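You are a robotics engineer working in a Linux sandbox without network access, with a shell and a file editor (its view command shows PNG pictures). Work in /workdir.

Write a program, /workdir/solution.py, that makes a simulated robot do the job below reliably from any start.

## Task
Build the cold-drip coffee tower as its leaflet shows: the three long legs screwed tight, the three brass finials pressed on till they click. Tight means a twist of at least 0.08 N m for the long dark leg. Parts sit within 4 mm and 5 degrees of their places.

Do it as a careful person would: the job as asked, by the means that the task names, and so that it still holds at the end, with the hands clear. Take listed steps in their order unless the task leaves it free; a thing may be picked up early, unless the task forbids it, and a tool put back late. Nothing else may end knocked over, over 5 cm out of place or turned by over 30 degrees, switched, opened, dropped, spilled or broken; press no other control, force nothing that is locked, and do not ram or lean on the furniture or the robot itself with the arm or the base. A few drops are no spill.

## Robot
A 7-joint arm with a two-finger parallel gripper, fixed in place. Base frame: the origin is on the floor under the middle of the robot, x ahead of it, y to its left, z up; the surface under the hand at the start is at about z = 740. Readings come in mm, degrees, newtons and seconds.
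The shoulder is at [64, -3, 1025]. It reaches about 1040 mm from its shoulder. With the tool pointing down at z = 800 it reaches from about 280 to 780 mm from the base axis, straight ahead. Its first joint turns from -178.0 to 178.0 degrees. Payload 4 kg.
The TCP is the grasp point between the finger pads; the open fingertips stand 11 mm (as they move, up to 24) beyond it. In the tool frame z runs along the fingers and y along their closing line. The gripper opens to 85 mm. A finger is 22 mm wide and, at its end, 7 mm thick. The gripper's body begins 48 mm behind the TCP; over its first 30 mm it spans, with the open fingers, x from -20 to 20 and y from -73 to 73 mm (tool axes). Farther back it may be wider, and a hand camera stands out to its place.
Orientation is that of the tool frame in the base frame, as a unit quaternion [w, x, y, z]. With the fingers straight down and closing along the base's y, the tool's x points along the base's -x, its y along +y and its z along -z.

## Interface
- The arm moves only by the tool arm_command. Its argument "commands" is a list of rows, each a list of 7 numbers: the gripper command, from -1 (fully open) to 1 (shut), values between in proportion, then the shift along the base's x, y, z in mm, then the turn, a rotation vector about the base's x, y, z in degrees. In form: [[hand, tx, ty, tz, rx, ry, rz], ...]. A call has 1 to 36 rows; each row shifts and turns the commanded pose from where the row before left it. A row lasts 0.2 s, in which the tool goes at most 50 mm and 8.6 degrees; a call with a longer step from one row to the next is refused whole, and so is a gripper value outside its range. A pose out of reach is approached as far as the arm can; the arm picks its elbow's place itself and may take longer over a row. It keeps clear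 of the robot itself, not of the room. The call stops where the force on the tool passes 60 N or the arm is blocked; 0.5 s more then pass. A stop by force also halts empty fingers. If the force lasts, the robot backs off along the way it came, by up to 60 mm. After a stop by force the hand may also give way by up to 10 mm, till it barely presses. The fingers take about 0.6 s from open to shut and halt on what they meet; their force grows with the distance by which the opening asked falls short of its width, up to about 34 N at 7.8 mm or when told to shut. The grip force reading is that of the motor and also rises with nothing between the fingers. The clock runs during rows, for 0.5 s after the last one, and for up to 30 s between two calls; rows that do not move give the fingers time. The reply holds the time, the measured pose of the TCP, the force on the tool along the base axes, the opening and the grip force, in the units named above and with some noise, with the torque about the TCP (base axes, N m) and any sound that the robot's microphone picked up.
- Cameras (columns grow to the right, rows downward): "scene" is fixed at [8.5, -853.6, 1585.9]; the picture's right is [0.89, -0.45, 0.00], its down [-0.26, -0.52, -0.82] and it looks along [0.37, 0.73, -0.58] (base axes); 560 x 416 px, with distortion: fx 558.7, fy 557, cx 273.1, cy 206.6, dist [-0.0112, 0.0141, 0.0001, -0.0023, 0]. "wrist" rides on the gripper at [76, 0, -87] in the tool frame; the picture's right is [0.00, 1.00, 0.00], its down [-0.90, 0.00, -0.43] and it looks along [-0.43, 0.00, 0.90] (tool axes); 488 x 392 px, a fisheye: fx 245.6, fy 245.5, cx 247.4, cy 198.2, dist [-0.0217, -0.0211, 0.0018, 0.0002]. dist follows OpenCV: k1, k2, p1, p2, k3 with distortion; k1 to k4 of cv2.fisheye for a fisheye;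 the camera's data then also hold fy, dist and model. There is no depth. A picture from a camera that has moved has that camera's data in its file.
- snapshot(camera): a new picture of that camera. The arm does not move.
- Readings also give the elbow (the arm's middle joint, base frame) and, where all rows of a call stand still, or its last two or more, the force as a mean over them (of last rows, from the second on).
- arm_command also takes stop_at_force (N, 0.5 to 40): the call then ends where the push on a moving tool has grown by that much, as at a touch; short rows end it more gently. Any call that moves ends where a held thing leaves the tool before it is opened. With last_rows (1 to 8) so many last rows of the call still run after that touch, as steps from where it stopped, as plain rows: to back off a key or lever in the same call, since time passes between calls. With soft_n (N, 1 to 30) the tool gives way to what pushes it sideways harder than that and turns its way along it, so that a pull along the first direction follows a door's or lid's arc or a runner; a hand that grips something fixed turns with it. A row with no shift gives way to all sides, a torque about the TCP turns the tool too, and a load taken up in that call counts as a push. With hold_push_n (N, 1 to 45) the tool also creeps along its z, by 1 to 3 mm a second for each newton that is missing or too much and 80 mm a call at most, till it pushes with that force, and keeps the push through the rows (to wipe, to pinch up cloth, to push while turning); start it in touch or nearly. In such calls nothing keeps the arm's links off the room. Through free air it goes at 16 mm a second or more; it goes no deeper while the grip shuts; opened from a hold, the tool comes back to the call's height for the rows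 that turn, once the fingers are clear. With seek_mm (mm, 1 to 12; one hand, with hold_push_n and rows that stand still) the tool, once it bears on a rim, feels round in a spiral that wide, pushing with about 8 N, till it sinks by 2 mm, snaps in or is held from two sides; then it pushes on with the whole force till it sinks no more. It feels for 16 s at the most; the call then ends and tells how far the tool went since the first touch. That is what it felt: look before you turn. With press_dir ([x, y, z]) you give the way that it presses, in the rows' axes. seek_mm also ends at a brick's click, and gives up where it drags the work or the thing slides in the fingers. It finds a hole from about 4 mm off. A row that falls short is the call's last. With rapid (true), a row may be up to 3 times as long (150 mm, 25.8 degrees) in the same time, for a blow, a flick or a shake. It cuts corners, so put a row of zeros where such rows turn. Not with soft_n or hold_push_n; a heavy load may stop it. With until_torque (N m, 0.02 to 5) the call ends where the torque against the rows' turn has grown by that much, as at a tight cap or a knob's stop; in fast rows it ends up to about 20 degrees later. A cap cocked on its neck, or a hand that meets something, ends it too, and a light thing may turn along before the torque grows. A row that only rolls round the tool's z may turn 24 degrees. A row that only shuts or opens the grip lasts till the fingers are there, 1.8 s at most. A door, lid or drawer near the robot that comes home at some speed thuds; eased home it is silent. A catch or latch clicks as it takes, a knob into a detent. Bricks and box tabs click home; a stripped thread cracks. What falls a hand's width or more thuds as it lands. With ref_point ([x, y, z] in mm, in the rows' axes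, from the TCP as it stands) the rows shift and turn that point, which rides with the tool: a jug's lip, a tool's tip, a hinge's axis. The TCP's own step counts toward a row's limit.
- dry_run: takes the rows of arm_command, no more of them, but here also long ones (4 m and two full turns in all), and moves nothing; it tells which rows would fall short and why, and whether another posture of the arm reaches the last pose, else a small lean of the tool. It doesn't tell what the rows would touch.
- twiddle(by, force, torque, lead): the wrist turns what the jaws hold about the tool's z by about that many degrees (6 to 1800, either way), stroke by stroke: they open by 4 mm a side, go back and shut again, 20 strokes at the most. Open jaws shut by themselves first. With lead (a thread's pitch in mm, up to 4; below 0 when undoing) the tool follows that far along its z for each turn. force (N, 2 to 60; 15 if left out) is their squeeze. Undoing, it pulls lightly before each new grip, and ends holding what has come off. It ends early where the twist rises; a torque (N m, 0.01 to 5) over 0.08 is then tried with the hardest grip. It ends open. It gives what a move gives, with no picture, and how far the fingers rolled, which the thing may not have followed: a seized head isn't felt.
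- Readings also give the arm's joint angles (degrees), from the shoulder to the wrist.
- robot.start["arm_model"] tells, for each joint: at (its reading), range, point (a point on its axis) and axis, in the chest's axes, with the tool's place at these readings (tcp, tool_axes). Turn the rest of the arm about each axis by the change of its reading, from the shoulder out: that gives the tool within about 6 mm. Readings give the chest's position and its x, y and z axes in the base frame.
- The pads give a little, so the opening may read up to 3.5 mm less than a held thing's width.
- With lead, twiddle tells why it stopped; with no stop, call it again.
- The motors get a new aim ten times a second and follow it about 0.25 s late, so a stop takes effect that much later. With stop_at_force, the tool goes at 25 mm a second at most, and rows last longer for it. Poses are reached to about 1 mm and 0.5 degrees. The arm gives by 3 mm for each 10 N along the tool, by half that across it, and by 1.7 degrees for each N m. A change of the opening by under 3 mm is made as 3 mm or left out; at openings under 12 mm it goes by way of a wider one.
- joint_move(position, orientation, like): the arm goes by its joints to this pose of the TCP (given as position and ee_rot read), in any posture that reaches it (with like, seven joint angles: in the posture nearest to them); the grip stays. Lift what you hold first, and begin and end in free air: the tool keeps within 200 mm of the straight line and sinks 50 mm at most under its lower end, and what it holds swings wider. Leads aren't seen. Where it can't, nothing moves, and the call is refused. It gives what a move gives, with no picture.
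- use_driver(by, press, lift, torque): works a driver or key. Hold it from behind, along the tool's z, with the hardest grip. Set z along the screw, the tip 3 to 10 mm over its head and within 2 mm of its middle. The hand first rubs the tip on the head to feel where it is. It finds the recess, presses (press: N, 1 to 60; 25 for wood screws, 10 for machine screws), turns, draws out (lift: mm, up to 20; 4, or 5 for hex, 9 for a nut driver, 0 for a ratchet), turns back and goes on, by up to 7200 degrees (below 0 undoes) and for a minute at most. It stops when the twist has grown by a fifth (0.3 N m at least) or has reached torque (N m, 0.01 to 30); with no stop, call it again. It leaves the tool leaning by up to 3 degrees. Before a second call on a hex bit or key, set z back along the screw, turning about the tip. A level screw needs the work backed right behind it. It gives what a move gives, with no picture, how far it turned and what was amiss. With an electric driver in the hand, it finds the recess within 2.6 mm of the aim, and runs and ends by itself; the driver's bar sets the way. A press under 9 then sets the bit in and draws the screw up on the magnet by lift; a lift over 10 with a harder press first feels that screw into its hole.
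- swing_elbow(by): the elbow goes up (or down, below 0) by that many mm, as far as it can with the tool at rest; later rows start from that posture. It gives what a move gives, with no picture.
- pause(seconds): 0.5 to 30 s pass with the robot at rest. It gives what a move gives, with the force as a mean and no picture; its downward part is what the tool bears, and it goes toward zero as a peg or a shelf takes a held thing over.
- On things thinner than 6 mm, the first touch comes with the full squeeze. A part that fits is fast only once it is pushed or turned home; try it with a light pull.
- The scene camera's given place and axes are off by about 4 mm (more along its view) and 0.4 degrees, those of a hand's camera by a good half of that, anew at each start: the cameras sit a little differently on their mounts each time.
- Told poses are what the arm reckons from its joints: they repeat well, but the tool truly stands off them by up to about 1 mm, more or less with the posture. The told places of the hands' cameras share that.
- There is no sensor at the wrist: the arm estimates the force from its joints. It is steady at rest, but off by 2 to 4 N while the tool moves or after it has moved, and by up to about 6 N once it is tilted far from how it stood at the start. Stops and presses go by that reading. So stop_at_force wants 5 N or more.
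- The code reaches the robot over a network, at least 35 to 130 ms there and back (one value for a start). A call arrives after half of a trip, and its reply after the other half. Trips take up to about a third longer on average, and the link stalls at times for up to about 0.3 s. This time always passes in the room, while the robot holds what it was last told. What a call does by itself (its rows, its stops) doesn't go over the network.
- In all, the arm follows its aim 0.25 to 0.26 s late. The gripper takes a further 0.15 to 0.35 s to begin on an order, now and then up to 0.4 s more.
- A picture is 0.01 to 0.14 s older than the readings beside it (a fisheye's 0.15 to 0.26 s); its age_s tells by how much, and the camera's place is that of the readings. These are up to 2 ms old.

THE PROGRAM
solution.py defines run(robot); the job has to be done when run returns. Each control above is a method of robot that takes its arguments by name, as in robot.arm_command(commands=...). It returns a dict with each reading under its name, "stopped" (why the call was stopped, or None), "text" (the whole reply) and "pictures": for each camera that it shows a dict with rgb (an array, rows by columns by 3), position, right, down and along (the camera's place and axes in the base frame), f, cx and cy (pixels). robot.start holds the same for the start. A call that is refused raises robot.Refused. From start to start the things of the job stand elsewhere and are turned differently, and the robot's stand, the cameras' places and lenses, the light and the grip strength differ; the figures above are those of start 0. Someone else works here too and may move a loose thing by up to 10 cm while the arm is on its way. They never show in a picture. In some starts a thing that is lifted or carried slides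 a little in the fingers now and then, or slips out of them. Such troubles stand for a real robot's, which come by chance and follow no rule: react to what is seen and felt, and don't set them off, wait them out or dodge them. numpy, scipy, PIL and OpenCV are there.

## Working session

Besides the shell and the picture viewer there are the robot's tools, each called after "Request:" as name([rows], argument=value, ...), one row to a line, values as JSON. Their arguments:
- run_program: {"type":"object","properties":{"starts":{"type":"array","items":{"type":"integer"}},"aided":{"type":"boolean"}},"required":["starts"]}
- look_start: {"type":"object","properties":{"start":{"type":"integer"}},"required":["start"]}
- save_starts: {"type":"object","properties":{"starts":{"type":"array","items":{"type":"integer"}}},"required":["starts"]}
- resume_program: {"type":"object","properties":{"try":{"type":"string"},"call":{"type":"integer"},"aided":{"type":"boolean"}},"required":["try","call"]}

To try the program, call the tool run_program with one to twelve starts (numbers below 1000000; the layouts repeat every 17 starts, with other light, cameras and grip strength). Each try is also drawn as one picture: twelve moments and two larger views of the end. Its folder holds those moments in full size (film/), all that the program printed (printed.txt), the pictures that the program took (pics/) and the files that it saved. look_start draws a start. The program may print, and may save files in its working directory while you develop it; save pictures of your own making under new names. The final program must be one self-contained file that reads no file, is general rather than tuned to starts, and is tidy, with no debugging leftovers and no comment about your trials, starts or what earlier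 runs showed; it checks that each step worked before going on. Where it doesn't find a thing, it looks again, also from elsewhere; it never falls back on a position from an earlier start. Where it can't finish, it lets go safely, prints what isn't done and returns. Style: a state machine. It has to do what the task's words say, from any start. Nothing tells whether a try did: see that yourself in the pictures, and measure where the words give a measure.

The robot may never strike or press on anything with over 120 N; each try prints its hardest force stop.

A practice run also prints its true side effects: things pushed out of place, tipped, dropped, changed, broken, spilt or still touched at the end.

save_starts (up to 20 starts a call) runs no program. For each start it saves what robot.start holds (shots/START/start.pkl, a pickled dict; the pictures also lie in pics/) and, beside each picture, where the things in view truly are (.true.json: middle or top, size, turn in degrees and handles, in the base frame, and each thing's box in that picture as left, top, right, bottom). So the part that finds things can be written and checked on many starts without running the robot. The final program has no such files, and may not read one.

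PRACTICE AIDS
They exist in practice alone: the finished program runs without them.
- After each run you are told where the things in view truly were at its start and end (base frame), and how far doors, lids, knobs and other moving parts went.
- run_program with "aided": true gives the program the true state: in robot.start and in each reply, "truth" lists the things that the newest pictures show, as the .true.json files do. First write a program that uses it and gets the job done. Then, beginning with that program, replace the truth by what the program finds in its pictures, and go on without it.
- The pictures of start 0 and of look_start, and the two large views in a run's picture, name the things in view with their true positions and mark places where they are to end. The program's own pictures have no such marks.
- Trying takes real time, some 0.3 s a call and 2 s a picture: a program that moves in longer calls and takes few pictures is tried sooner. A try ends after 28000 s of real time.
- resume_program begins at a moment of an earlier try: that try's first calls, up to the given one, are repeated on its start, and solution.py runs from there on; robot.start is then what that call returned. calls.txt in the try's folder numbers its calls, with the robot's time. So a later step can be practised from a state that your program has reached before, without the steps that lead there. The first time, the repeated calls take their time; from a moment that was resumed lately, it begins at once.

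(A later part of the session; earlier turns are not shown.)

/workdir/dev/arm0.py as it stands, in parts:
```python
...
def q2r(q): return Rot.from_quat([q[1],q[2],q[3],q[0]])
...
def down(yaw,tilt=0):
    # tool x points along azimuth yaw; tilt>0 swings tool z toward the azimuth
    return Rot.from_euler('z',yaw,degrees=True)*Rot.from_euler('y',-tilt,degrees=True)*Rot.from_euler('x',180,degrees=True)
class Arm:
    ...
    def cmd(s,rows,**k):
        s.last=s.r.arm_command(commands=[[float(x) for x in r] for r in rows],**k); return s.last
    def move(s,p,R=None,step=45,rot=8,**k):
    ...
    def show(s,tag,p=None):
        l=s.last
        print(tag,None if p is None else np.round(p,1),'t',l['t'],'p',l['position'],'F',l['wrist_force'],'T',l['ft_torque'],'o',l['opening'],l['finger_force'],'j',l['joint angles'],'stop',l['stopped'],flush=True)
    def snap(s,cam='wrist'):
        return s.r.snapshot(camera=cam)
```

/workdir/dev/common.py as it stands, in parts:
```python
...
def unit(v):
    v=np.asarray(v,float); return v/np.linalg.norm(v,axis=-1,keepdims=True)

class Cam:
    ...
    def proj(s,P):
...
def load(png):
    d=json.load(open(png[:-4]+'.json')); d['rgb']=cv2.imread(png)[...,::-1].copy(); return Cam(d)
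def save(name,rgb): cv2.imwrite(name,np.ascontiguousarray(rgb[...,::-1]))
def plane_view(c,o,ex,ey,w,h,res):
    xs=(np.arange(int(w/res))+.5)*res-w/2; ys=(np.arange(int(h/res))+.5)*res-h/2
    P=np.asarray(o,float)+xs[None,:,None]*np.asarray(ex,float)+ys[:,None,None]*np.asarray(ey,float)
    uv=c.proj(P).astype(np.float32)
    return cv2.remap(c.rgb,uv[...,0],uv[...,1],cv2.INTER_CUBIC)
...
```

View /workdir/tmp/a.png

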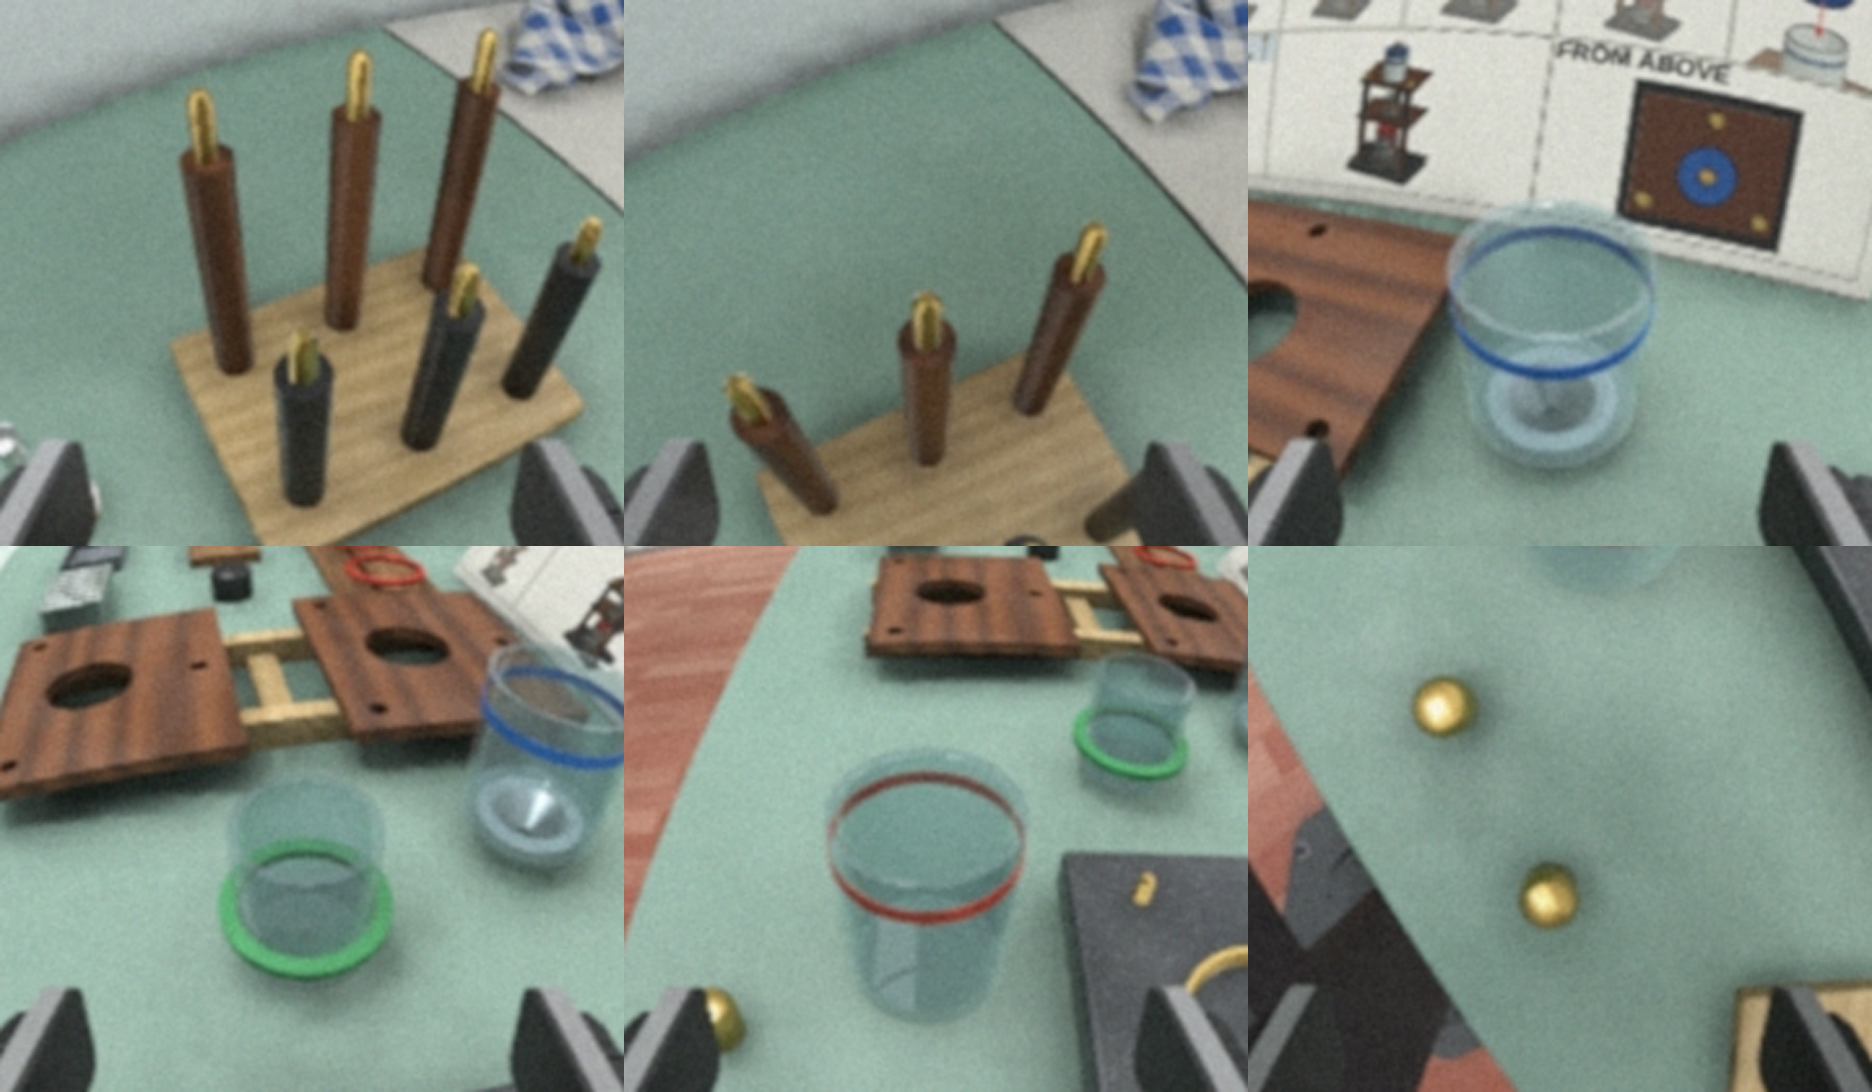

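```bash
cd /workdir; cat > dev/meas.py <<'EOF'
import sys; sys.path.insert(0,'/workdir/dev')
from common import *
from scipy.optimize import least_squares
from scipy.ndimage import map_coordinates, gaussian_filter1d
import copy
Z=np.array([0,0,1.])
def corr(c,m):
    d=copy.copy(c); d.p=c.p+m[:3]@c.R; d.R=Rot.from_rotvec(m[3:6],degrees=True).as_matrix().T@c.R; return d
def circ(c,r,z,n=48,sgn=1):
    a=np.arange(n)*2*np.pi/n; o=np.stack([np.cos(a),np.sin(a),0*a],1); t=np.stack([-np.sin(a),np.cos(a),0*a],1)
    return np.array([c[0],c[1],z])+r*o,t,o*sgn
def seg(a,b,out,n=20):
    s=((np.arange(n)+1.5)/(n+2))[:,None]; a=np.array(a,float); b=np.array(b,float)
    return a+(b-a)*s,np.tile(unit(b-a),(n,1)),np.tile(out,(n,1))
def facing(P,O,cam): return ((cam.p-P)*O).sum(1)/np.linalg.norm(cam.p-P,axis=1)
def wall(c,r,z0,z1,cam,n=48,sgn=1,ref=None):
    P,T,O=circ(c,r,z1,n,sgn); f=facing(P,O,cam if ref is None else ref)>0
    P=P.copy(); P[f,2]=z0; return P,T,O
def flank(c,r,z0,z1,cam,n=8):
    d=cam.p[:2]-np.array(c[:2]); D=np.linalg.norm(d); a=np.arctan2(d[1],d[0]); b=np.arccos(min(r/D,1))
    out=[]
    for s in (1,-1):
        o=np.array([np.cos(a+s*b),np.sin(a+s*b),0]); out.append(seg(np.array([c[0],c[1],z0])+r*o,np.array([c[0],c[1],z1])+r*o,o,n))
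    return [np.concatenate(x) for x in zip(*out)]
def gmask(uv):
    u,v=uv[...,0],uv[...,1]
    return (np.hypot(u-247,v-198)<235)&(u>4)&(u<483)&(v>4)&((v<224)|((abs(u-247)<72)&(v<325)))
def search(cam,P,T,O,w,R):
    uv=cam.proj(P); t=unit(cam.proj(P+0.2*T)-uv); n=np.stack([-t[:,1],t[:,0]],1)
    n*=np.sign(((cam.proj(P+0.2*O)-uv)*n).sum(1))[:,None]
    s=np.arange(-R-2,R+2.01,0.25); Q=(uv[:,None]+s[None,:,None]*n[:,None])
    im=cam.rgb.astype(np.float32)
    if LIN: im=(im/255)**2.2*255
    pr=sum(cv2.remap(im,(Q[...,0]+k*t[:,None,0]).astype(np.float32),(Q[...,1]+k*t[:,None,1]).astype(np.float32),cv2.INTER_CUBIC) for k in (-1,0,1))/3
    g=-gaussian_filter1d(pr,2.5,axis=1,order=1)*4
    g=np.linalg.norm(g,axis=2) if w is None else g@np.array(w,float)
    gi=g[:,8:-8]; i=gi.argmax(1)+8; k=np.arange(len(i))
    a,b,c=g[k,i-1],g[k,i],g[k,i+1]; off=np.clip(0.5*(a-c)/np.minimum(a-2*b+c,-1e-6),-1,1)
    d=s[i]+off*0.25; ok=(b>2)&(b>=a)&(b>=c)&gmask(uv)
    return uv+d[:,None]*n,n,ok
LIN=False
def fit(cams,model,p0,free,mount=None,fitmount=False,Rs=(5,3,2,1.5),prior=None,verbose=True):
    p=dict(p0); mount=np.zeros(6) if mount is None else np.array(mount)
    for R in Rs:
        obs=[]; refs=[corr(c,mount) for c in cams]; pref=dict(p)
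        for c in refs:
            o=[]
            for (P,T,O,w,vis) in model(p,c):
                m,n,ok=search(c,P,T,O,w,R); o.append((m,n,ok&vis,P))
            obs.append(o)
        def res(x,split=False):
            q=dict(p); q.update(zip(free,x)); mm=x[len(free):] if fitmount else mount; out=[]
            for c,o,rf in zip(cams,obs,refs):
                cc=corr(c,mm); r=[]
                for (P,T,O,w,vis),(m,n,ok,P0) in zip(model(q,rf),o):
                    rr=((cc.proj(P)-m)*n).sum(1); rr[np.abs(P[:,2]-P0[:,2])>3.5+1e9*0]*=1
                    r.append(rr[ok])
                out.append(r)
            if split: return out
            return np.concatenate([np.concatenate(r) for r in out]+[0.02*(x[:len(free)]-np.array([p0[k] for k in free]))])
        x0=np.array([p[k] for k in free]+(list(mount) if fitmount else []))
        s=least_squares(res,x0,loss='cauchy',f_scale=max(0.3,R/5),diff_step=None,max_nfev=30)
        p.update(zip(free,s.x))
        if fitmount: mount=s.x[len(free):]
    if verbose:
        sp=res(s.x,True)
        print({k:round(float(p[k]),2) for k in free},'mount',mount.round(2))
        for r in sp: print('  ',' '.join(f'{len(x)}:{np.median(x):+.2f}/{np.std(x):.2f}' if len(x) else '-' for x in r))
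    return p,mount
def draw(cams,model,p,mount,name,half=70,sc=4,cols=3):
    ims=[]
    for c in cams:
        c=corr(c,mount); im=cv2.resize(c.rgb,None,fx=sc,fy=sc,interpolation=cv2.INTER_CUBIC); al=[]
        for P,T,O,w,vis in model(p,c):
            for u in (c.proj(P)[vis&np.ones(len(P),bool)]+.5)*sc-.5:
                cv2.circle(im,(int(round(u[0])),int(round(u[1]))),1,(255,0,255),-1); al.append(u)
        m=np.mean(al,0); ims.append(cv2.getRectSubPix(im,(2*half*sc,2*half*sc),(float(int(m[0])),float(int(m[1])))))
    while len(ims)%cols: ims.append(ims[0]*0)
    save(name,np.vstack([np.hstack(ims[i:i+cols]) for i in range(0,len(ims),cols)]))
def L(run,ks): return [load(f'/workdir/runs/{run}/pics/{k:03d}_wrist.png') for k in ks]
EOF
cat > dev/m1.py <<'EOF'
from meas import *
import meas
cams=L('003_start0',(29,33,36,40,44,47,51,54,58,62))
def base(p,c):
    a=np.radians(p['yaw']); ex=np.array([np.cos(a),np.sin(a),0]); ey=np.cross(Z,ex); o=np.array([p['x'],p['y'],p['z']])
    out=[]
    C=[o+ex*p['xf']+ey*p['yl'],o-ex*p['xn']+ey*p['yl'],o-ex*p['xn']-ey*p['yr'],o+ex*p['xf']-ey*p['yr']]
    for i,n in enumerate((ey,-ex,-ey,ex)):
        P,T,O=seg(C[i],C[(i+1)%4],n,30); out.append((P,T,O,(-.3,-.6,-.1),facing(P,O,c)<-0.02))
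    W=(1,0.3,-1)
    out.append((*wall(o,p['ro'],p['z'],p['z']+p['h'],c),W,True))
    out.append((*wall(o,p['ri'],p['z'],p['z']+p['h2'],c,sgn=-1),W,True))
    for k in '123':
        s=o+ex*p['sx'+k]+ey*p['sy'+k]
        out.append((*wall(s,p['rs'],p['z'],p['z']+p['hs'],c,12),W,True))
    return out
c=cams[0]
p0=dict(x=469,y=140,z=756,yaw=-2,xf=82,xn=58,yl=83,yr=83,ro=33,ri=29,h=5,h2=4,sx1=62,sy1=0,sx2=-38,sy2=60,sx3=-38,sy3=-60,rs=2.5,hs=10)
if __name__=='__main__':
    p,m=fit(cams,base,p0,['x','y','yaw','xf','xn','yl','yr'],Rs=(12,8,5),verbose=False)
    p,m=fit(cams,base,p,['x','y','z','yaw','xf','xn','yl','yr','ro','ri'],fitmount=True,Rs=(6,4),verbose=False)
    p,m=fit(cams,base,p,list(p),m,fitmount=True,Rs=(6,5,4,3,2,2))
    draw(cams[:6],base,p,m,'/workdir/tmp/a.png',half=100,sc=3)
    meas.LIN=True
    p,m=fit(cams,base,p,list(p),m,fitmount=True,Rs=(2,2))
EOF
cd dev; time python3 m1.py
```

```text
{'x': 475.75, 'y': 144.87, 'z': 763.49, 'yaw': 0.19, 'xf': 83.56, 'xn': 60.95, 'yl': 82.83, 'yr': 83.07, 'ro': 33.77, 'ri': 30.7, 'h': 6.84, 'h2': 7.36, 'sx1': 57.42, 'sy1': -0.1, 'sx2': -34.33, 'sy2': 59.3, 'sx3': -34.41, 'sy3': -59.24, 'rs': 2.26, 'hs': 11.56} mount [ 0.13  0.07  4.1  -0.68  0.28 -0.18]
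   24:+0.03/0.23 29:+0.02/0.16 30:-0.24/0.37 30:-0.10/0.24 48:-0.08/0.32 48:-0.03/0.48 12:+0.23/0.68 12:-0.17/0.20 12:+0.10/0.39
   - 30:+0.17/0.15 30:+0.12/0.16 30:-0.77/0.33 48:+0.02/0.61 48:-0.16/0.53 12:-0.17/0.32 12:-0.22/0.32 12:-0.25/0.48
   - - 30:+0.48/0.14 30:+0.31/0.15 48:+0.08/0.38 48:+0.13/0.54 12:-0.15/0.30 12:+0.29/0.18 12:-0.07/0.25
   30:+0.00/0.18 30:-0.09/0.13 24:-0.05/0.18 30:+0.20/0.21 48:-0.01/0.20 48:-0.08/0.37 12:+0.39/0.67 12:-0.16/0.30 12:-0.04/0.32
   24:+0.06/0.22 30:+0.04/0.14 30:-0.34/0.13 - 48:+0.33/0.71 48:+0.14/0.40 8:-0.58/0.81 12:-0.12/0.33 12:+0.01/0.27
   26:+0.13/0.16 30:-0.21/0.27 - 30:-0.61/0.20 48:-0.06/0.70 48:+0.10/0.47 12:-0.11/0.24 12:-0.07/0.21 12:+0.10/0.18
   30:+0.14/0.11 - - 30:+0.09/0.19 48:+0.01/0.56 48:+0.01/0.64 12:-0.02/0.15 12:+0.05/0.29 12:+0.14/0.48
   21:-0.46/0.14 30:-0.10/0.18 30:-0.01/0.28 30:-0.05/0.18 48:-0.14/0.15 48:-0.02/0.19 12:+0.16/0.70 12:-0.14/0.19 12:-0.28/0.43
   30:-0.13/0.13 30:+0.61/0.15 30:-0.06/0.16 - 39:+0.11/0.65 48:+0.29/0.59 12:+0.15/0.33 12:+0.05/0.21 12:+0.43/0.44
   24:+0.11/0.22 - 24:+0.35/0.31 30:+1.01/0.12 48:+0.16/0.26 48:+0.01/0.39 12:-0.11/0.59 12:+0.03/0.29 10:+0.31/0.54
{'x': 475.73, 'y': 144.88, 'z': 763.4, 'yaw': 0.25, 'xf': 84.16, 'xn': 61.29, 'yl': 83.36, 'yr': 83.58, 'ro': 33.58, 'ri': 31.5, 'h': 6.64, 'h2': 8.19, 'sx1': 57.6, 'sy1': -0.09, 'sx2': -34.5, 'sy2': 59.5, 'sx3': -34.52, 'sy3': -59.55, 'rs': 1.89, 'hs': 11.41} mount [ 0.21  0.44  3.08 -0.6   0.27 -0.24]
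   24:+0.06/0.18 29:+0.03/0.17 29:-0.18/0.33 30:-0.13/0.25 48:-0.11/0.25 47:+0.04/0.54 10:+0.19/0.64 12:-0.23/0.23 12:+0.22/0.71
   - 30:+0.17/0.15 30:+0.15/0.16 30:-0.63/0.34 48:-0.00/0.63 48:+0.00/0.64 9:-0.05/0.56 12:-0.30/0.37 12:-0.16/0.58
   - - 30:+0.45/0.15 30:+0.29/0.15 48:+0.08/0.44 48:+0.21/0.63 12:-0.32/0.40 12:+0.26/0.63 12:-0.04/0.38
   30:-0.01/0.14 30:-0.08/0.12 24:-0.03/0.18 30:+0.17/0.19 48:-0.01/0.21 48:-0.10/0.23 10:+0.33/0.65 11:-0.19/0.57 12:+0.02/0.33
   24:+0.08/0.21 30:+0.02/0.14 30:-0.36/0.13 - 48:+0.23/0.76 48:+0.16/0.61 8:-0.79/1.07 12:-0.13/0.29 12:+0.05/0.24
   26:+0.04/0.15 30:-0.16/0.25 - 30:-0.56/0.21 48:-0.03/0.70 48:+0.10/0.64 12:-0.03/0.55 12:-0.03/0.22 12:-0.09/0.26
   30:+0.09/0.11 - - 30:+0.13/0.18 48:+0.15/0.60 48:+0.01/0.72 12:-0.18/0.29 12:+0.20/0.43 12:+0.21/0.85
   21:-0.39/0.14 30:-0.14/0.18 30:-0.03/0.24 30:-0.01/0.18 48:-0.14/0.15 48:+0.01/0.13 10:+0.19/0.69 12:-0.12/0.22 10:-0.15/0.63
   30:-0.10/0.11 30:+0.49/0.17 30:-0.08/0.16 - 37:+0.18/0.63 48:+0.45/0.70 12:+0.02/0.25 12:+0.10/0.29 12:+0.45/0.50
   24:+0.08/0.19 - 24:+0.26/0.29 30:+0.89/0.13 48:+0.17/0.22 48:+0.04/0.48 12:-0.39/0.75 9:+0.09/0.57 9:+0.36/0.56
real	0m13.195s
user	0m20.965s
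sys	0m0.144s
```

View /workdir/tmp/a.png

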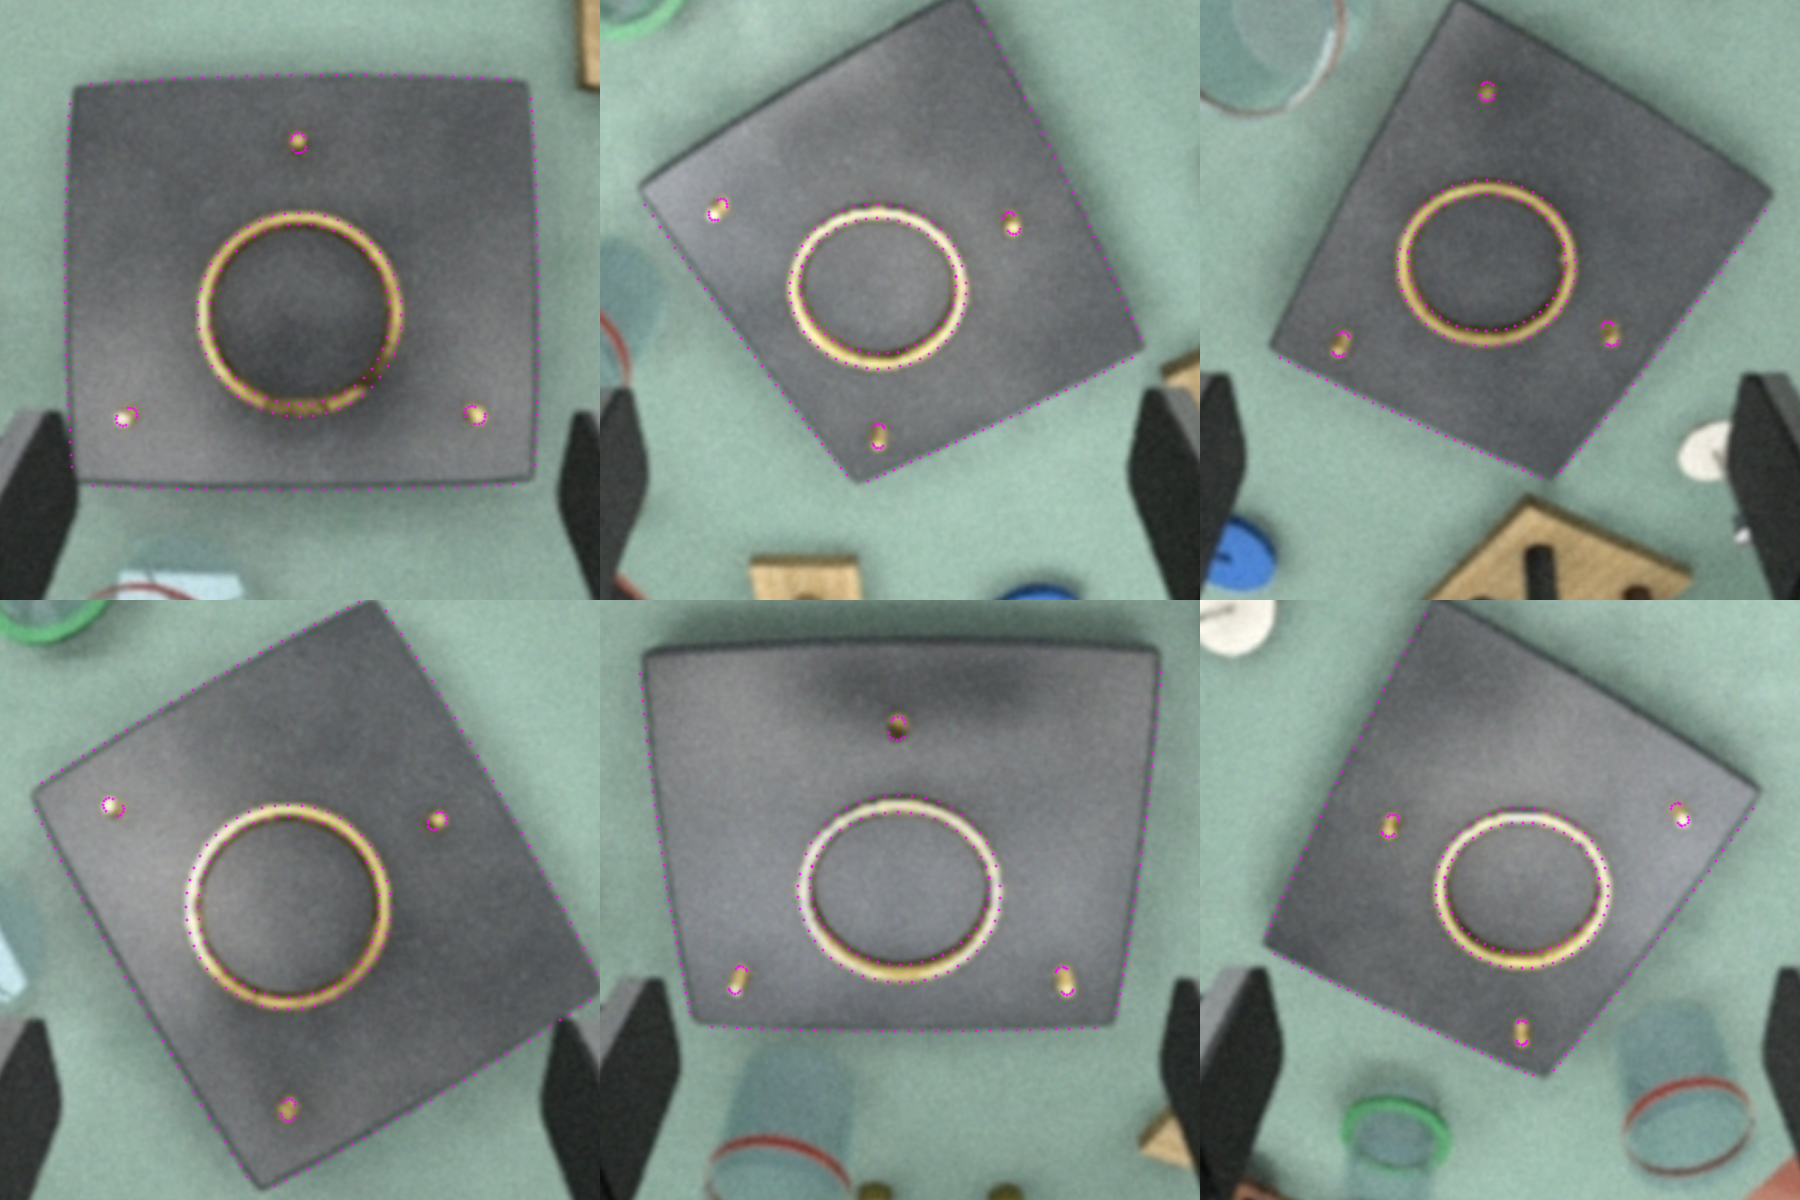

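```bash
cd /workdir/dev; cat > m2.py <<'EOF'
from meas import *
import m1
cams=m1.cams
p0=dict(m1.p0); p0.update({'x': 475.75, 'y': 144.87, 'z': 760, 'yaw': 0.19, 'xf': 83.56, 'xn': 60.95, 'yl': 82.83, 'yr': 83.07, 'ro': 33.77, 'ri': 30.7, 'h': 6.84, 'h2': 7.36, 'sx1': 57.42, 'sy1': -0.1, 'sx2': -34.33, 'sy2': 59.3, 'sx3': -34.41, 'sy3': -59.24, 'rs': 2.26, 'hs': 11.56})
m=np.array([ 0.13,0.07,4.1,-0.68,0.28,-0.18])
def plate(p,c):
    a=np.radians(p['yaw']); ex=np.array([np.cos(a),np.sin(a),0]); ey=np.cross(Z,ex); o=np.array([p['x'],p['y'],p['z']])
    out=[]
    C=[o+ex*p['xf']+ey*p['yl'],o-ex*p['xn']+ey*p['yl'],o-ex*p['xn']-ey*p['yr'],o+ex*p['xf']-ey*p['yr']]
    W=(0.7,-1,0)
    for i,n in enumerate((ey,-ex,-ey,ex)):
        P,T,O=seg(C[i],C[(i+1)%4],n,30); out.append((P,T,O,W,facing(P,O,c)<-0.02))
    P,T,O=circ(o,p['r'],p['z'],48,-1); out.append((P,T,O,(1,-.5,0),facing(P,O,c)<0))
    for k in '123':
        s=o+ex*p['sx'+k]+ey*p['sy'+k]
        P,T,O=circ(s,p['rs'],p['z'],16,-1); out.append((P,T,O,(1,-.5,0),True))
    return out
q0=dict(x=373,y=465,z=766,yaw=2,xf=73,xn=50,yl=75,yr=75,r=22,rs=4.5,sx1=57.5,sy1=0,sx2=-34.4,sy2=59.3,sx3=-34.4,sy3=-59.3)
pc=L('002_start0',(42,46))+L('003_start0',(123,129))
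q,_=fit(pc,plate,q0,['x','y','z'],m,Rs=(6,4),verbose=False)
q,_=fit(pc,plate,q,list(q),m,Rs=(4,3,2))
draw(pc,plate,q,m,'/workdir/tmp/a.png',half=100,sc=3,cols=2)
def leg(p,c):
    o=[p['x'],p['y']]
    out=[(*flank(o,p['r'],760,p['zt'],c,12),(-.3,-.6,-.1),True)]
    P,T,O=circ(o,p['r'],p['zb'],24); out.append((P,T,O,(-.3,-.6,-.1),facing(P,O,c)>.1))
    P,T,O=circ(o,p['r'],p['zt'],24); out.append((P,T,O,(-.3,-.6,-.1),(facing(P,O,c)<0)&(facing(P,O,c)>-.45)))
    out.append((*flank(o,p['rp'],p['zt']+3,p['zt']+17,c,6),(1,.3,-1),True))
    return out
lc=L('003_start0',(69,75))+L('002_start0',(69,74))
for x,y,zt in ((657,4,874),(653,-51,874),(583,-47,840)):
    q,_=fit(lc,leg,dict(x=x,y=y,r=9,zb=754,zt=zt,rp=3.5),['x','y','r','zb','zt','rp'],m,Rs=(4,3,2))
draw(lc,leg,q,m,'/workdir/tmp/b.png',half=50,sc=5,cols=4)
EOF
python3 m2.py
```

```text
{'x': 373.92, 'y': 463.59, 'z': 764.71, 'yaw': 2.06, 'xf': 72.83, 'xn': 49.07, 'yl': 74.84, 'yr': 73.6, 'r': 24.36, 'rs': 4.14, 'sx1': 57.92, 'sy1': 0.63, 'sx2': -34.14, 'sy2': 60.16, 'sx3': -34.3, 'sy3': -58.9} mount [ 0.13  0.07  4.1  -0.68  0.28 -0.18]
   27:+0.02/0.21 30:-0.14/0.17 26:+0.20/0.22 - 21:-0.15/0.74 16:-0.04/0.13 13:+0.18/0.33 14:-0.12/0.25
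   29:+1.07/0.18 3:-0.51/0.08 - - 21:+0.13/0.61 16:-0.35/1.28 16:-0.36/0.76 16:-0.44/1.25
   30:-0.03/0.20 29:+0.10/0.56 30:+0.00/0.22 30:-0.19/0.46 - 16:+0.26/0.31 16:-0.05/0.29 16:+0.07/0.15
   30:-0.11/0.15 30:+0.10/0.33 30:-0.17/0.17 29:+0.20/0.54 18:+0.16/0.46 16:-0.09/0.13 16:+0.05/0.15 16:+0.04/0.09
{'x': 656.2, 'y': 3.21, 'r': 8.48, 'zb': 755.67, 'zt': 870.85, 'rp': 3.71} mount [ 0.13  0.07  4.1  -0.68  0.28 -0.18]
   24:-0.07/0.46 10:+0.01/0.12 2:+1.59/0.02 12:-0.02/0.11
   24:+1.19/1.37 8:+0.61/0.25 11:-0.72/0.98 12:-0.24/1.53
   24:-0.16/0.88 6:-0.84/0.45 9:+0.54/0.78 12:+0.08/0.11
   24:-0.09/0.31 5:-1.51/0.41 3:-0.50/1.38 6:-1.57/0.31
{'x': 653.15, 'y': -50.93, 'r': 8.37, 'zb': 755.26, 'zt': 872.37, 'rp': 3.68} mount [ 0.13  0.07  4.1  -0.68  0.28 -0.18]
   24:-0.08/0.48 10:-0.07/0.16 - 12:+0.07/0.12
   22:+0.50/0.71 9:+0.55/0.24 9:+0.03/0.16 12:-0.20/0.40
   12:-0.10/0.50 - 24:+0.06/0.99 -
   22:-0.33/0.67 6:-0.51/1.06 2:-0.29/0.14 -
{'x': 584.95, 'y': -47.23, 'r': 8.31, 'zb': 753.8, 'zt': 843.99, 'rp': 3.36} mount [ 0.13  0.07  4.1  -0.68  0.28 -0.18]
   24:-0.01/0.16 10:+0.05/0.12 2:-1.14/0.44 8:+0.17/1.39
   24:-0.06/0.23 - 14:+0.14/0.29 7:-0.80/1.04
   24:+0.09/0.16 7:+1.46/0.25 10:-0.17/0.16 12:+0.35/0.65
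   18:-1.40/1.39 10:-0.76/0.98 1:-1.54/0.00 11:+0.78/0.97
```

```bash
cd /workdir; cat >> dev/arm0.py <<'EOF'
    def grip(s,w,n=1):
        s.g=float(np.clip(1-2*w/85,-1,1)); s.cmd([[s.g,0,0,0,0,0,0]]*n); s.show('grip',[w])
    def fine(s,p,R,tip=0,tol=0.4,n=6):
        p=np.array(p,float)
        for i in range(n):
            e=(p+R.apply([0,0,tip]))-(s.p+s.R.apply([0,0,tip])); w=(R*s.R.inv()).as_rotvec(degrees=True)
            if np.linalg.norm(e[:2])<tol and np.linalg.norm(w)<0.5: break
            k=0.7; s.cmd([[s.g,*((p-s.p)*k),*(w*k)],[s.g,0,0,0,0,0,0]])
        print('fine',i,e.round(2),w.round(2))
    def say(s,tag):
        s.show(tag); print('   ',s.last['ee_rot'],[l for l in s.last['text'].split('\n') if l.split(':')[0] not in ('t','position','ee_rot','wrist_force','ft_torque','opening','finger_force','joint angles','elbow','chest position','chest axes')])
    def touch(s,dz,f=6,step=2,**k):
        n=int(np.ceil(abs(dz)/step)); s.cmd([[s.g,0,0,dz/n,0,0,0]]*n,stop_at_force=f,**k); s.say('touch')
    def truth(s,name):
        r=s.snap('scene'); print([(t['centre'],t['yaw'],t['tilt']) for t in r['truth'] if name in t['name']])
EOF
cat dev/arm0.py > solution.py; cat >> solution.py <<'EOF'
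def run(robot):
    a=Arm(robot); R=down(0)
    a.move([450,200,1050],down(100)); a.move([450,40,1000],R)
    a.grip(0)
    a.move([480,20,790]); a.touch(-40); a.last=robot.pause(seconds=0.5); a.say('table')
    a.move([480,20,830]); a.move([520,90,830]);a.move([520,90,805]); a.touch(-40); a.last=robot.pause(seconds=0.5); a.say('base')
    a.move([520,90,960]); a.grip(40)
    R=down(-94)
    a.move([656.5,3.6,960],R); a.move([656.5,3.6,925],R); a.snap(); a.move([656.5,3.6,858],R); a.fine([656.5,3.6,858],R); a.snap()
    a.grip(0); a.say('closed'); a.snap()
    a.cmd([[1,0,0,3,0,0,0]]*10); a.say('lift'); a.move([656.5,3.6,1020]); a.snap(); a.truth('long')
    S=np.array([475.75+57.5,145.0]); R=down(-60)
    a.move([*S,1020],R); a.move([*S,885],R); a.fine([*S,885],R,104); a.snap(); a.truth('long')
    a.touch(-30,step=1); a.truth('long')
    a.cmd([[1,0,0,0,0,0,0]]*5,hold_push_n=8); a.say('push'); a.truth('long')
    for i in range(6):
        a.last=robot.twiddle(by=360,force=20,torque=0.15,lead=1.0); a.say('twiddle'); a.truth('long')
    a.snap()
EOF
```

```text
(no output)
```

Request:
run_program(starts=[0], aided=true)

```text
start 0: the program ran to its end; ended at 204 s after 47 calls; force stops 0; side effects: none; picture: runs/004_start0/film.png
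truly, at the start (base frame, mm): walnut plate middle [385.0, 465.0, 762.0], turned -88.0 degrees; walnut plate middle [555.0, 470.0, 762.0], turned -88.0 degrees; short black post middle [587.0, 8.0, 806.0], turned -94.0 degrees; short black post middle [583.0, -47.0, 806.0], turned -94.0 degrees; short black post middle [580.0, -102.0, 806.0], turned -94.0 degrees; red banded beaker middle [362.0, 195.0, 777.0], turned 97.0 degrees; red funnel lid middle [372.0, -186.0, 747.0], turned 72.0 degrees; green flanged cylinder middle [458.0, 305.0, 769.0], turned 111.0 degrees; stalked filter disc middle [634.0, 105.0, 775.0], turned -26.0 degrees; blue banded tank middle [560.0, 342.0, 780.0], turned -13.0 degrees; blue tank lid middle [440.0, -94.0, 747.0], turned -66.0 degrees; valve pin middle [337.0, -9.0, 804.0], turned -118.0 degrees; long dark leg middle [657.0, 4.0, 824.0], turned -94.0 degrees; brass finial middle [291.0, -90.0, 750.0], turned 9.0 degrees; long dark leg middle [653.0, -51.0, 824.0], turned -94.0 degrees; brass finial middle [286.0, 94.0, 750.0], turned -138.0 degrees
truly, at the end (base frame, mm): walnut plate middle [385.0, 465.0, 762.0], turned -88.0 degrees; walnut plate middle [555.0, 470.0, 762.0], turned -88.0 degrees; short black post middle [587.0, 8.0, 806.0], turned -94.0 degrees; short black post middle [583.0, -47.0, 806.0], turned -94.0 degrees; short black post middle [580.0, -102.0, 806.0], turned -94.0 degrees; red banded beaker middle [362.0, 195.0, 777.0], turned 97.0 degrees; red funnel lid middle [372.0, -186.0, 747.0], turned 72.0 degrees; green flanged cylinder middle [458.0, 305.0, 769.0], turned 111.0 degrees; stalked filter disc middle [634.0, 105.0, 775.0], turned -26.0 degrees; blue banded tank middle [560.0, 342.0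, 780.0], turned -13.0 degrees; blue tank lid middle [440.0, -94.0, 747.0], turned -66.0 degrees; valve pin middle [337.0, -9.0, 804.0], turned -118.0 degrees; long dark leg middle [533.0, 145.0, 834.0], turned -56.0 degrees; brass finial middle [291.0, -90.0, 750.0], turned 9.0 degrees; long dark leg middle [653.0, -51.0, 824.0], turned -94.0 degrees; brass finial middle [286.0, 94.0, 750.0], turned -138.0 degrees
 force: [-1.85, -1.17, 7.12]', "joints allow a turn about the tool's z of: [150.0, -300.0]"]
[([533.0, 145.0, 838.0], -59.0, 0), ([653.0, -51.0, 824.0], -94.0, 0)]
twiddle None t 78.7 p [533.3, 145.4, 871.0] F [-0.1, -1.7, 1.1] T [0.33, -0.05, 0.03] o 26.5 0.0 j [36.3, 37.8, 31.8, 92.0, -23.2, 57.1, -57.2] stop None
    [-0.001, 0.866, -0.501, -0.004] ['mean force: [-0.21, -1.57, 1.22]', 'fingers rolled: 360.0', 'strokes: 4']
[([533.0, 145.0, 837.0], -60.0, 0), ([653.0, -51.0, 824.0], -94.0, 0)]
twiddle None t 110.7 p [533.9, 144.6, 870.3] F [0.1, -0.3, 0.9] T [0.03, 0.13, 0.0] o 26.5 0.0 j [30.7, 36.8, 22.9, 91.2, -17.0, 56.1, -62.3] stop None
    [0.0, 0.866, -0.501, -0.008] ['mean force: [0.01, -0.34, 1.07]', 'fingers rolled: 360.0', 'strokes: 4']
[([533.0, 145.0, 836.0], -60.0, 0), ([653.0, -51.0, 824.0], -94.0, 0)]
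twiddle None t 142.4 p [533.5, 144.8, 869.6] F [0.5, 0.4, 0.7] T [-0.05, 0.05, -0.06] o 26.5 0.0 j [28.1, 36.1, 19.2, 91.9, -15.5, 54.8, -63.4] stop None
    [-0.008, 0.865, -0.501, -0.01] ['mean force: [0.62, 0.38, 0.91]', 'fingers rolled: 360.0', 'strokes: 4']
[([533.0, 145.0, 835.0], -60.0, 0), ([653.0, -51.0, 824.0], -94.0, 0)]
twiddle None t 180.7 p [533.7, 144.6, 869.3] F [1.1, -0.7, 0.1] T [0.04, 0.25, 0.05] o 26.5 0.1 j [25.8, 36.3, 16.6, 91.2, -14.5, 55.4, -63.1] stop the twist at the wrist rose to the torque asked for
    [-0.009, 0.869, -0.494, -0.018] ['mean force: [1.0, -0.87, 0.05]', 'fingers rolled: 322.0', 'strokes: 5', 'stopped: the twist at the wrist rose to the torque asked for']
[([533.0, 145.0, 834.0], -57.0, 0), ([653.0, -51.0, 824.0], -94.0, 0)]
twiddle None t 192.4 p [534.0, 144.2, 869.4] F [0.5, -1.3, 0.8] T [0.11, 0.21, -0.04] o 26.5 0.0 j [26.6, 36.3, 17.8, 91.4, -15.2, 55.3, -67.0] stop the twist at the wrist rose to the torque asked for
    [-0.009, 0.849, -0.528, -0.017] ['mean force: [0.42, -1.22, 0.77]', 'fingers rolled: 2.0', 'strokes: 2', 'stopped: the twist at the wrist rose to the torque asked for']
[([533.0, 145.0, 834.0], -59.0, 0), ([653.0, -51.0, 824.0], -94.0, 0)]
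twiddle None t 204.0 p [533.9, 144.4, 869.6] F [1.3, -1.3, 1.1] T [0.21, 0.26, -0.07] o 26.5 0.1 j [27.2, 36.2, 18.7, 91.7, -15.9, 55.1, -69.9] stop the twist at the wrist rose to the torque asked for
    [-0.01, 0.833, -0.553, -0.015] ['mean force: [1.36, -1.54, 1.04]', 'fingers rolled: 1.0', 'strokes: 2', 'stopped: the twist at the wrist rose to the torque asked for']
[([533.0, 145.0, 834.0], -56.0, 0), ([653.0, -51.0, 824.0], -94.0, 0)]
```

```bash
cd /workdir; cat > dev/p.sh <<'EOF'
#!/bin/bash
d=$(ls -d /workdir/runs/* | tail -1); echo $d; sed 's/ stop None//; s/ j \[[^]]*\]//; s/"joints allow[^"]*",\? \?//' $d/printed.txt | cut -c1-${1:-260}
EOF
chmod +x dev/p.sh; dev/p.sh 400
```

```text
/workdir/runs/004_start0
move [ 450  200 1050] t 2.8 p [450.9, 199.5, 1049.7] F [-0.5, -0.7, 1.0] T [0.11, -0.03, 0.05] o 85.3 0.0
move [ 450   40 1000] t 6.1 p [449.3, 39.7, 999.8] F [0.9, -0.4, -0.5] T [0.03, 0.07, 0.12] o 85.3 0.0
grip [0] t 8.2 p [449.2, 39.9, 999.8] F [1.0, -0.3, -0.3] T [0.01, 0.09, 0.1] o 0.0 28.1
move [480  20 790] t 9.8 p [480.0, 19.5, 790.2] F [0.9, -1.3, 0.6] T [0.23, 0.11, 0.05] o 0.0 27.4
touch None t 13.4 p [480.6, 19.7, 763.8] F [0.8, -1.5, 2.5] T [0.27, 0.18, 0.08] o 0.0 27.1 stop stopped in row 15: the force on the tool changed by as much as was asked; the commanded pose now lies on the row's line, as far along as the tool got
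    [0.002, 1.0, -0.001, -0.002] ["stopped in row 15: the force on the tool changed by as much as was asked; the commanded pose now lies on the row's line, as far along as the tool got"]
table None t 14.5 p [480.7, 19.7, 763.8] F [0.8, -1.5, 1.9] T [0.27, 0.16, 0.07] o 0.0 27.6
    [0.002, 1.0, -0.001, -0.002] ['mean force: [0.83, -1.39, 2.16]']
move [480  20 830] t 15.5 p [480.2, 19.9, 830.7] F [0.2, -0.7, 0.9] T [0.25, 0.1, 0.08] o 0.0 26.5
move [520  90 830] t 16.6 p [519.9, 90.6, 829.4] F [0.6, -1.2, 0.8] T [0.19, 0.11, -0.03] o 0.0 27.6
move [520  90 805] t 17.4 p [520.1, 89.2, 805.0] F [-0.6, -0.4, 1.2] T [0.04, -0.08, 0.01] o 0.0 26.6
touch None t 20.3 p [519.5, 90.0, 786.9] F [-0.3, -1.0, 2.1] T [0.28, 0.05, 0.1] o 0.0 26.8 stop stopped in row 11: the force on the tool changed by as much as was asked; the commanded pose now lies on the row's line, as far along as the tool got
    [0.002, 1.0, -0.001, -0.002] ["stopped in row 11: the force on the tool changed by as much as was asked; the commanded pose now lies on the row's line, as far along as the tool got"]
base None t 21.4 p [519.5, 89.9, 786.9] F [0.0, -1.1, 2.0] T [0.3, 0.07, 0.09] o 0.0 27.3
    [0.002, 1.0, -0.001, -0.002] ['mean force: [-0.19, -0.89, 2.09]']
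move [520  90 960] t 22.8 p [520.1, 88.9, 960.2] F [0.3, -0.1, 0.1] T [0.1, 0.02, -0.1] o 0.0 27.5
grip [40] t 23.9 p [520.3, 88.9, 960.3] F [0.3, -0.5, 0.5] T [0.1, 0.04, -0.09] o 39.9 0.1
move [656.5   3.6 960. ] t 26.9 p [657.4, 3.6, 959.4] F [-1.1, -0.6, -0.2] T [0.04, -0.07, 0.03] o 39.9 0.2
move [656.5   3.6 925. ] t 27.8 p [655.8, 4.7, 925.8] F [-0.2, -0.1, 1.1] T [0.12, -0.06, 0.04] o 39.9 0.0
move [656.5   3.6 858. ] t 28.9 p [656.6, 3.2, 857.3] F [1.1, 0.0, 1.4] T [-0.08, 0.06, 0.05] o 39.9 0.1
fine 1 [-0.2  0.2 -0.6] [-0.16  0.01 -0.19]
grip [0] t 31.2 p [656.7, 3.4, 858.5] F [0.7, -0.3, 0.8] T [0.03, 0.14, 0.11] o 17.6 33.9
closed None t 31.2 p [656.7, 3.4, 858.5] F [0.7, -0.3, 0.8] T [0.03, 0.14, 0.11] o 17.6 33.9
    [0.001, -0.683, 0.73, 0.001] ['mean force: [0.6, -0.4, 0.8]', ]
lift None t 33.9 p [656.9, 3.7, 888.7] F [-0.8, -0.4, -1.3] T [0.13, -0.03, 0.0] o 17.6 33.8
    [0.001, -0.683, 0.73, 0.001] []
move [ 656.5    3.6 1020. ] t 35.8 p [656.7, 4.0, 1019.3] F [-0.2, -0.2, 0.5] T [0.07, -0.03, 0.11] o 17.6 33.6
[([657.0, 4.0, 985.0], -94.0, 0), ([653.0, -51.0, 824.0], -94.0, 0)]
move [ 533.2  145.  1020. ] t 37.7 p [532.8, 144.6, 1019.9] F [0.5, -1.7, 0.9] T [0.33, 0.04, 0.0] o 17.6 33.9
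move [533.2 145.  885. ] t 39.7 p [533.5, 144.6, 885.3] F [0.0, -0.5, -0.2] T [0.2, -0.03, 0.05] o 17.6 34.3
fine 1 [-0.26 -0.14 -0.3 ] [ 0.14 -0.21 -0.16]
[([533.0, 146.0, 851.0], -60.0, 0), ([653.0, -51.0, 824.0], -94.0, 0)]
touch None t 45.0 p [533.2, 144.8, 871.6] F [-0.3, -1.0, 1.1] T [0.13, 0.07, 0.23] o 17.6 33.7 stop stopped in row 18: the force on the tool changed by as much as was asked; the commanded pose now lies on the row's line, as far along as the tool got
    [0.0, 0.867, -0.499, -0.001] ["stopped in row 18: the force on the tool changed by as much as was asked; the commanded pose now lies on the row's line, as far along as the tool got"]
[([533.0, 145.0, 838.0], -59.0, 0), ([653.0, -51.0, 824.0], -94.0, 0)]
push None t 46.7 p [533.3, 144.8, 871.6] F [-1.9, -1.3, 6.7] T [0.13, 0.15, 0.22] o 17.6 33.7
    [0.0, 0.867, -0.498, -0.002] ['mean force: [-1.85, -1.17, 7.12]', ]
[([533.0, 145.0, 838.0], -59.0, 0), ([653.0, -51.0, 824.0], -94.0, 0)]
twiddle None t 78.7 p [533.3, 145.4, 871.0] F [-0.1, -1.7, 1.1] T [0.33, -0.05, 0.03] o 26.5 0.0
    [-0.001, 0.866, -0.501, -0.004] ['mean force: [-0.21, -1.57, 1.22]', 'fingers rolled: 360.0', 'strokes: 4']
[([533.0, 145.0, 837.0], -60.0, 0), ([653.0, -51.0, 824.0], -94.0, 0)]
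twiddle None t 110.7 p [533.9, 144.6, 870.3] F [0.1, -0.3, 0.9] T [0.03, 0.13, 0.0] o 26.5 0.0
    [0.0, 0.866, -0.501, -0.008] ['mean force: [0.01, -0.34, 1.07]', 'fingers rolled: 360.0', 'strokes: 4']
[([533.0, 145.0, 836.0], -60.0, 0), ([653.0, -51.0, 824.0], -94.0, 0)]
twiddle None t 142.4 p [533.5, 144.8, 869.6] F [0.5, 0.4, 0.7] T [-0.05, 0.05, -0.06] o 26.5 0.0
    [-0.008, 0.865, -0.501, -0.01] ['mean force: [0.62, 0.38, 0.91]', 'fingers rolled: 360.0', 'strokes: 4']
[([533.0, 145.0, 835.0], -60.0, 0), ([653.0, -51.0, 824.0], -94.0, 0)]
twiddle None t 180.7 p [533.7, 144.6, 869.3] F [1.1, -0.7, 0.1] T [0.04, 0.25, 0.05] o 26.5 0.1 stop the twist at the wrist rose to the torque asked for
    [-0.009, 0.869, -0.494, -0.018] ['mean force: [1.0, -0.87, 0.05]', 'fingers rolled: 322.0', 'strokes: 5', 'stopped: the twist at the wrist rose to the torque asked for']
[([533.0, 145.0, 834.0], -57.0, 0), ([653.0, -51.0, 824.0], -94.0, 0)]
twiddle None t 192.4 p [534.0, 144.2, 869.4] F [0.5, -1.3, 0.8] T [0.11, 0.21, -0.04] o 26.5 0.0 stop the twist at the wrist rose to the torque asked for
    [-0.009, 0.849, -0.528, -0.017] ['mean force: [0.42, -1.22, 0.77]', 'fingers rolled: 2.0', 'strokes: 2', 'stopped: the twist at the wrist rose to the torque asked for']
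[([533.0, 145.0, 834.0], -59.0, 0), ([653.0, -51.0, 824.0], -94.0, 0)]
twiddle None t 204.0 p [533.9, 144.4, 869.6] F [1.3, -1.3, 1.1] T [0.21, 0.26, -0.07] o 26.5 0.1 stop the twist at the wrist rose to the torque asked for
    [-0.01, 0.833, -0.553, -0.015] ['mean force: [1.36, -1.54, 1.04]', 'fingers rolled: 1.0', 'strokes: 2', 'stopped: the twist at the wrist rose to the torque asked for']
[([533.0, 145.0, 834.0], -56.0, 0), ([653.0, -51.0, 824.0], -94.0, 0)]
```

```bash
cd /workdir; python3 -c "
import sys; sys.path.insert(0,'dev')
from common import *
from arm0 import q2r
ims=[]
for i in (3,7,15,16,9,5):
    d=pickle.load(open(f'shots/{i}/start.pkl','rb')); c=Cam(d['pictures']['scene']); R=q2r(d['ee_rot']); p=np.array(d['position'])
    # view on the tool's xz plane
    im=plane_view(c,p+R.apply([20,0,-70]),R.apply([1,0,0]),R.apply([0,0,1]),220,240,0.4)
    for x in range(-80,121,20):
        cv2.line(im,(int((x-20+110)/.4),0),(int((x-20+110)/.4),600),(255,255,0) if x==0 else (0,150,255),1)
    for z in range(-180,41,20):
        cv2.line(im,(0,int((z+70+120)/.4)),(550,int((z+70+120)/.4)),(255,255,0) if z==0 else (0,150,255),1)
    ims.append(im); print(R.inv().apply(unit(c.p-p)).round(2))
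save('tmp/a.png',np.vstack([np.hstack(ims[:3]),np.hstack(ims[3:])]))
import glob
ims=[cv2.resize(load(f).rgb[60:340,100:390],None,fx=2,fy=2,interpolation=cv2.INTER_CUBIC) for f in sorted(glob.glob('runs/004_start0/pics/*wrist.png'))[1:]]
save('tmp/b.png',np.vstack([np.hstack(ims[:3]),np.hstack(ims[3:6])]))
"
```

```text
[ 0.09 -0.79 -0.61]
[ 0.38  0.79 -0.49]
[ 0.24 -0.68 -0.69]
[ 0.39 -0.81 -0.44]
[ 0.53 -0.76 -0.38]
[ 0.05 -0.92 -0.38]
```

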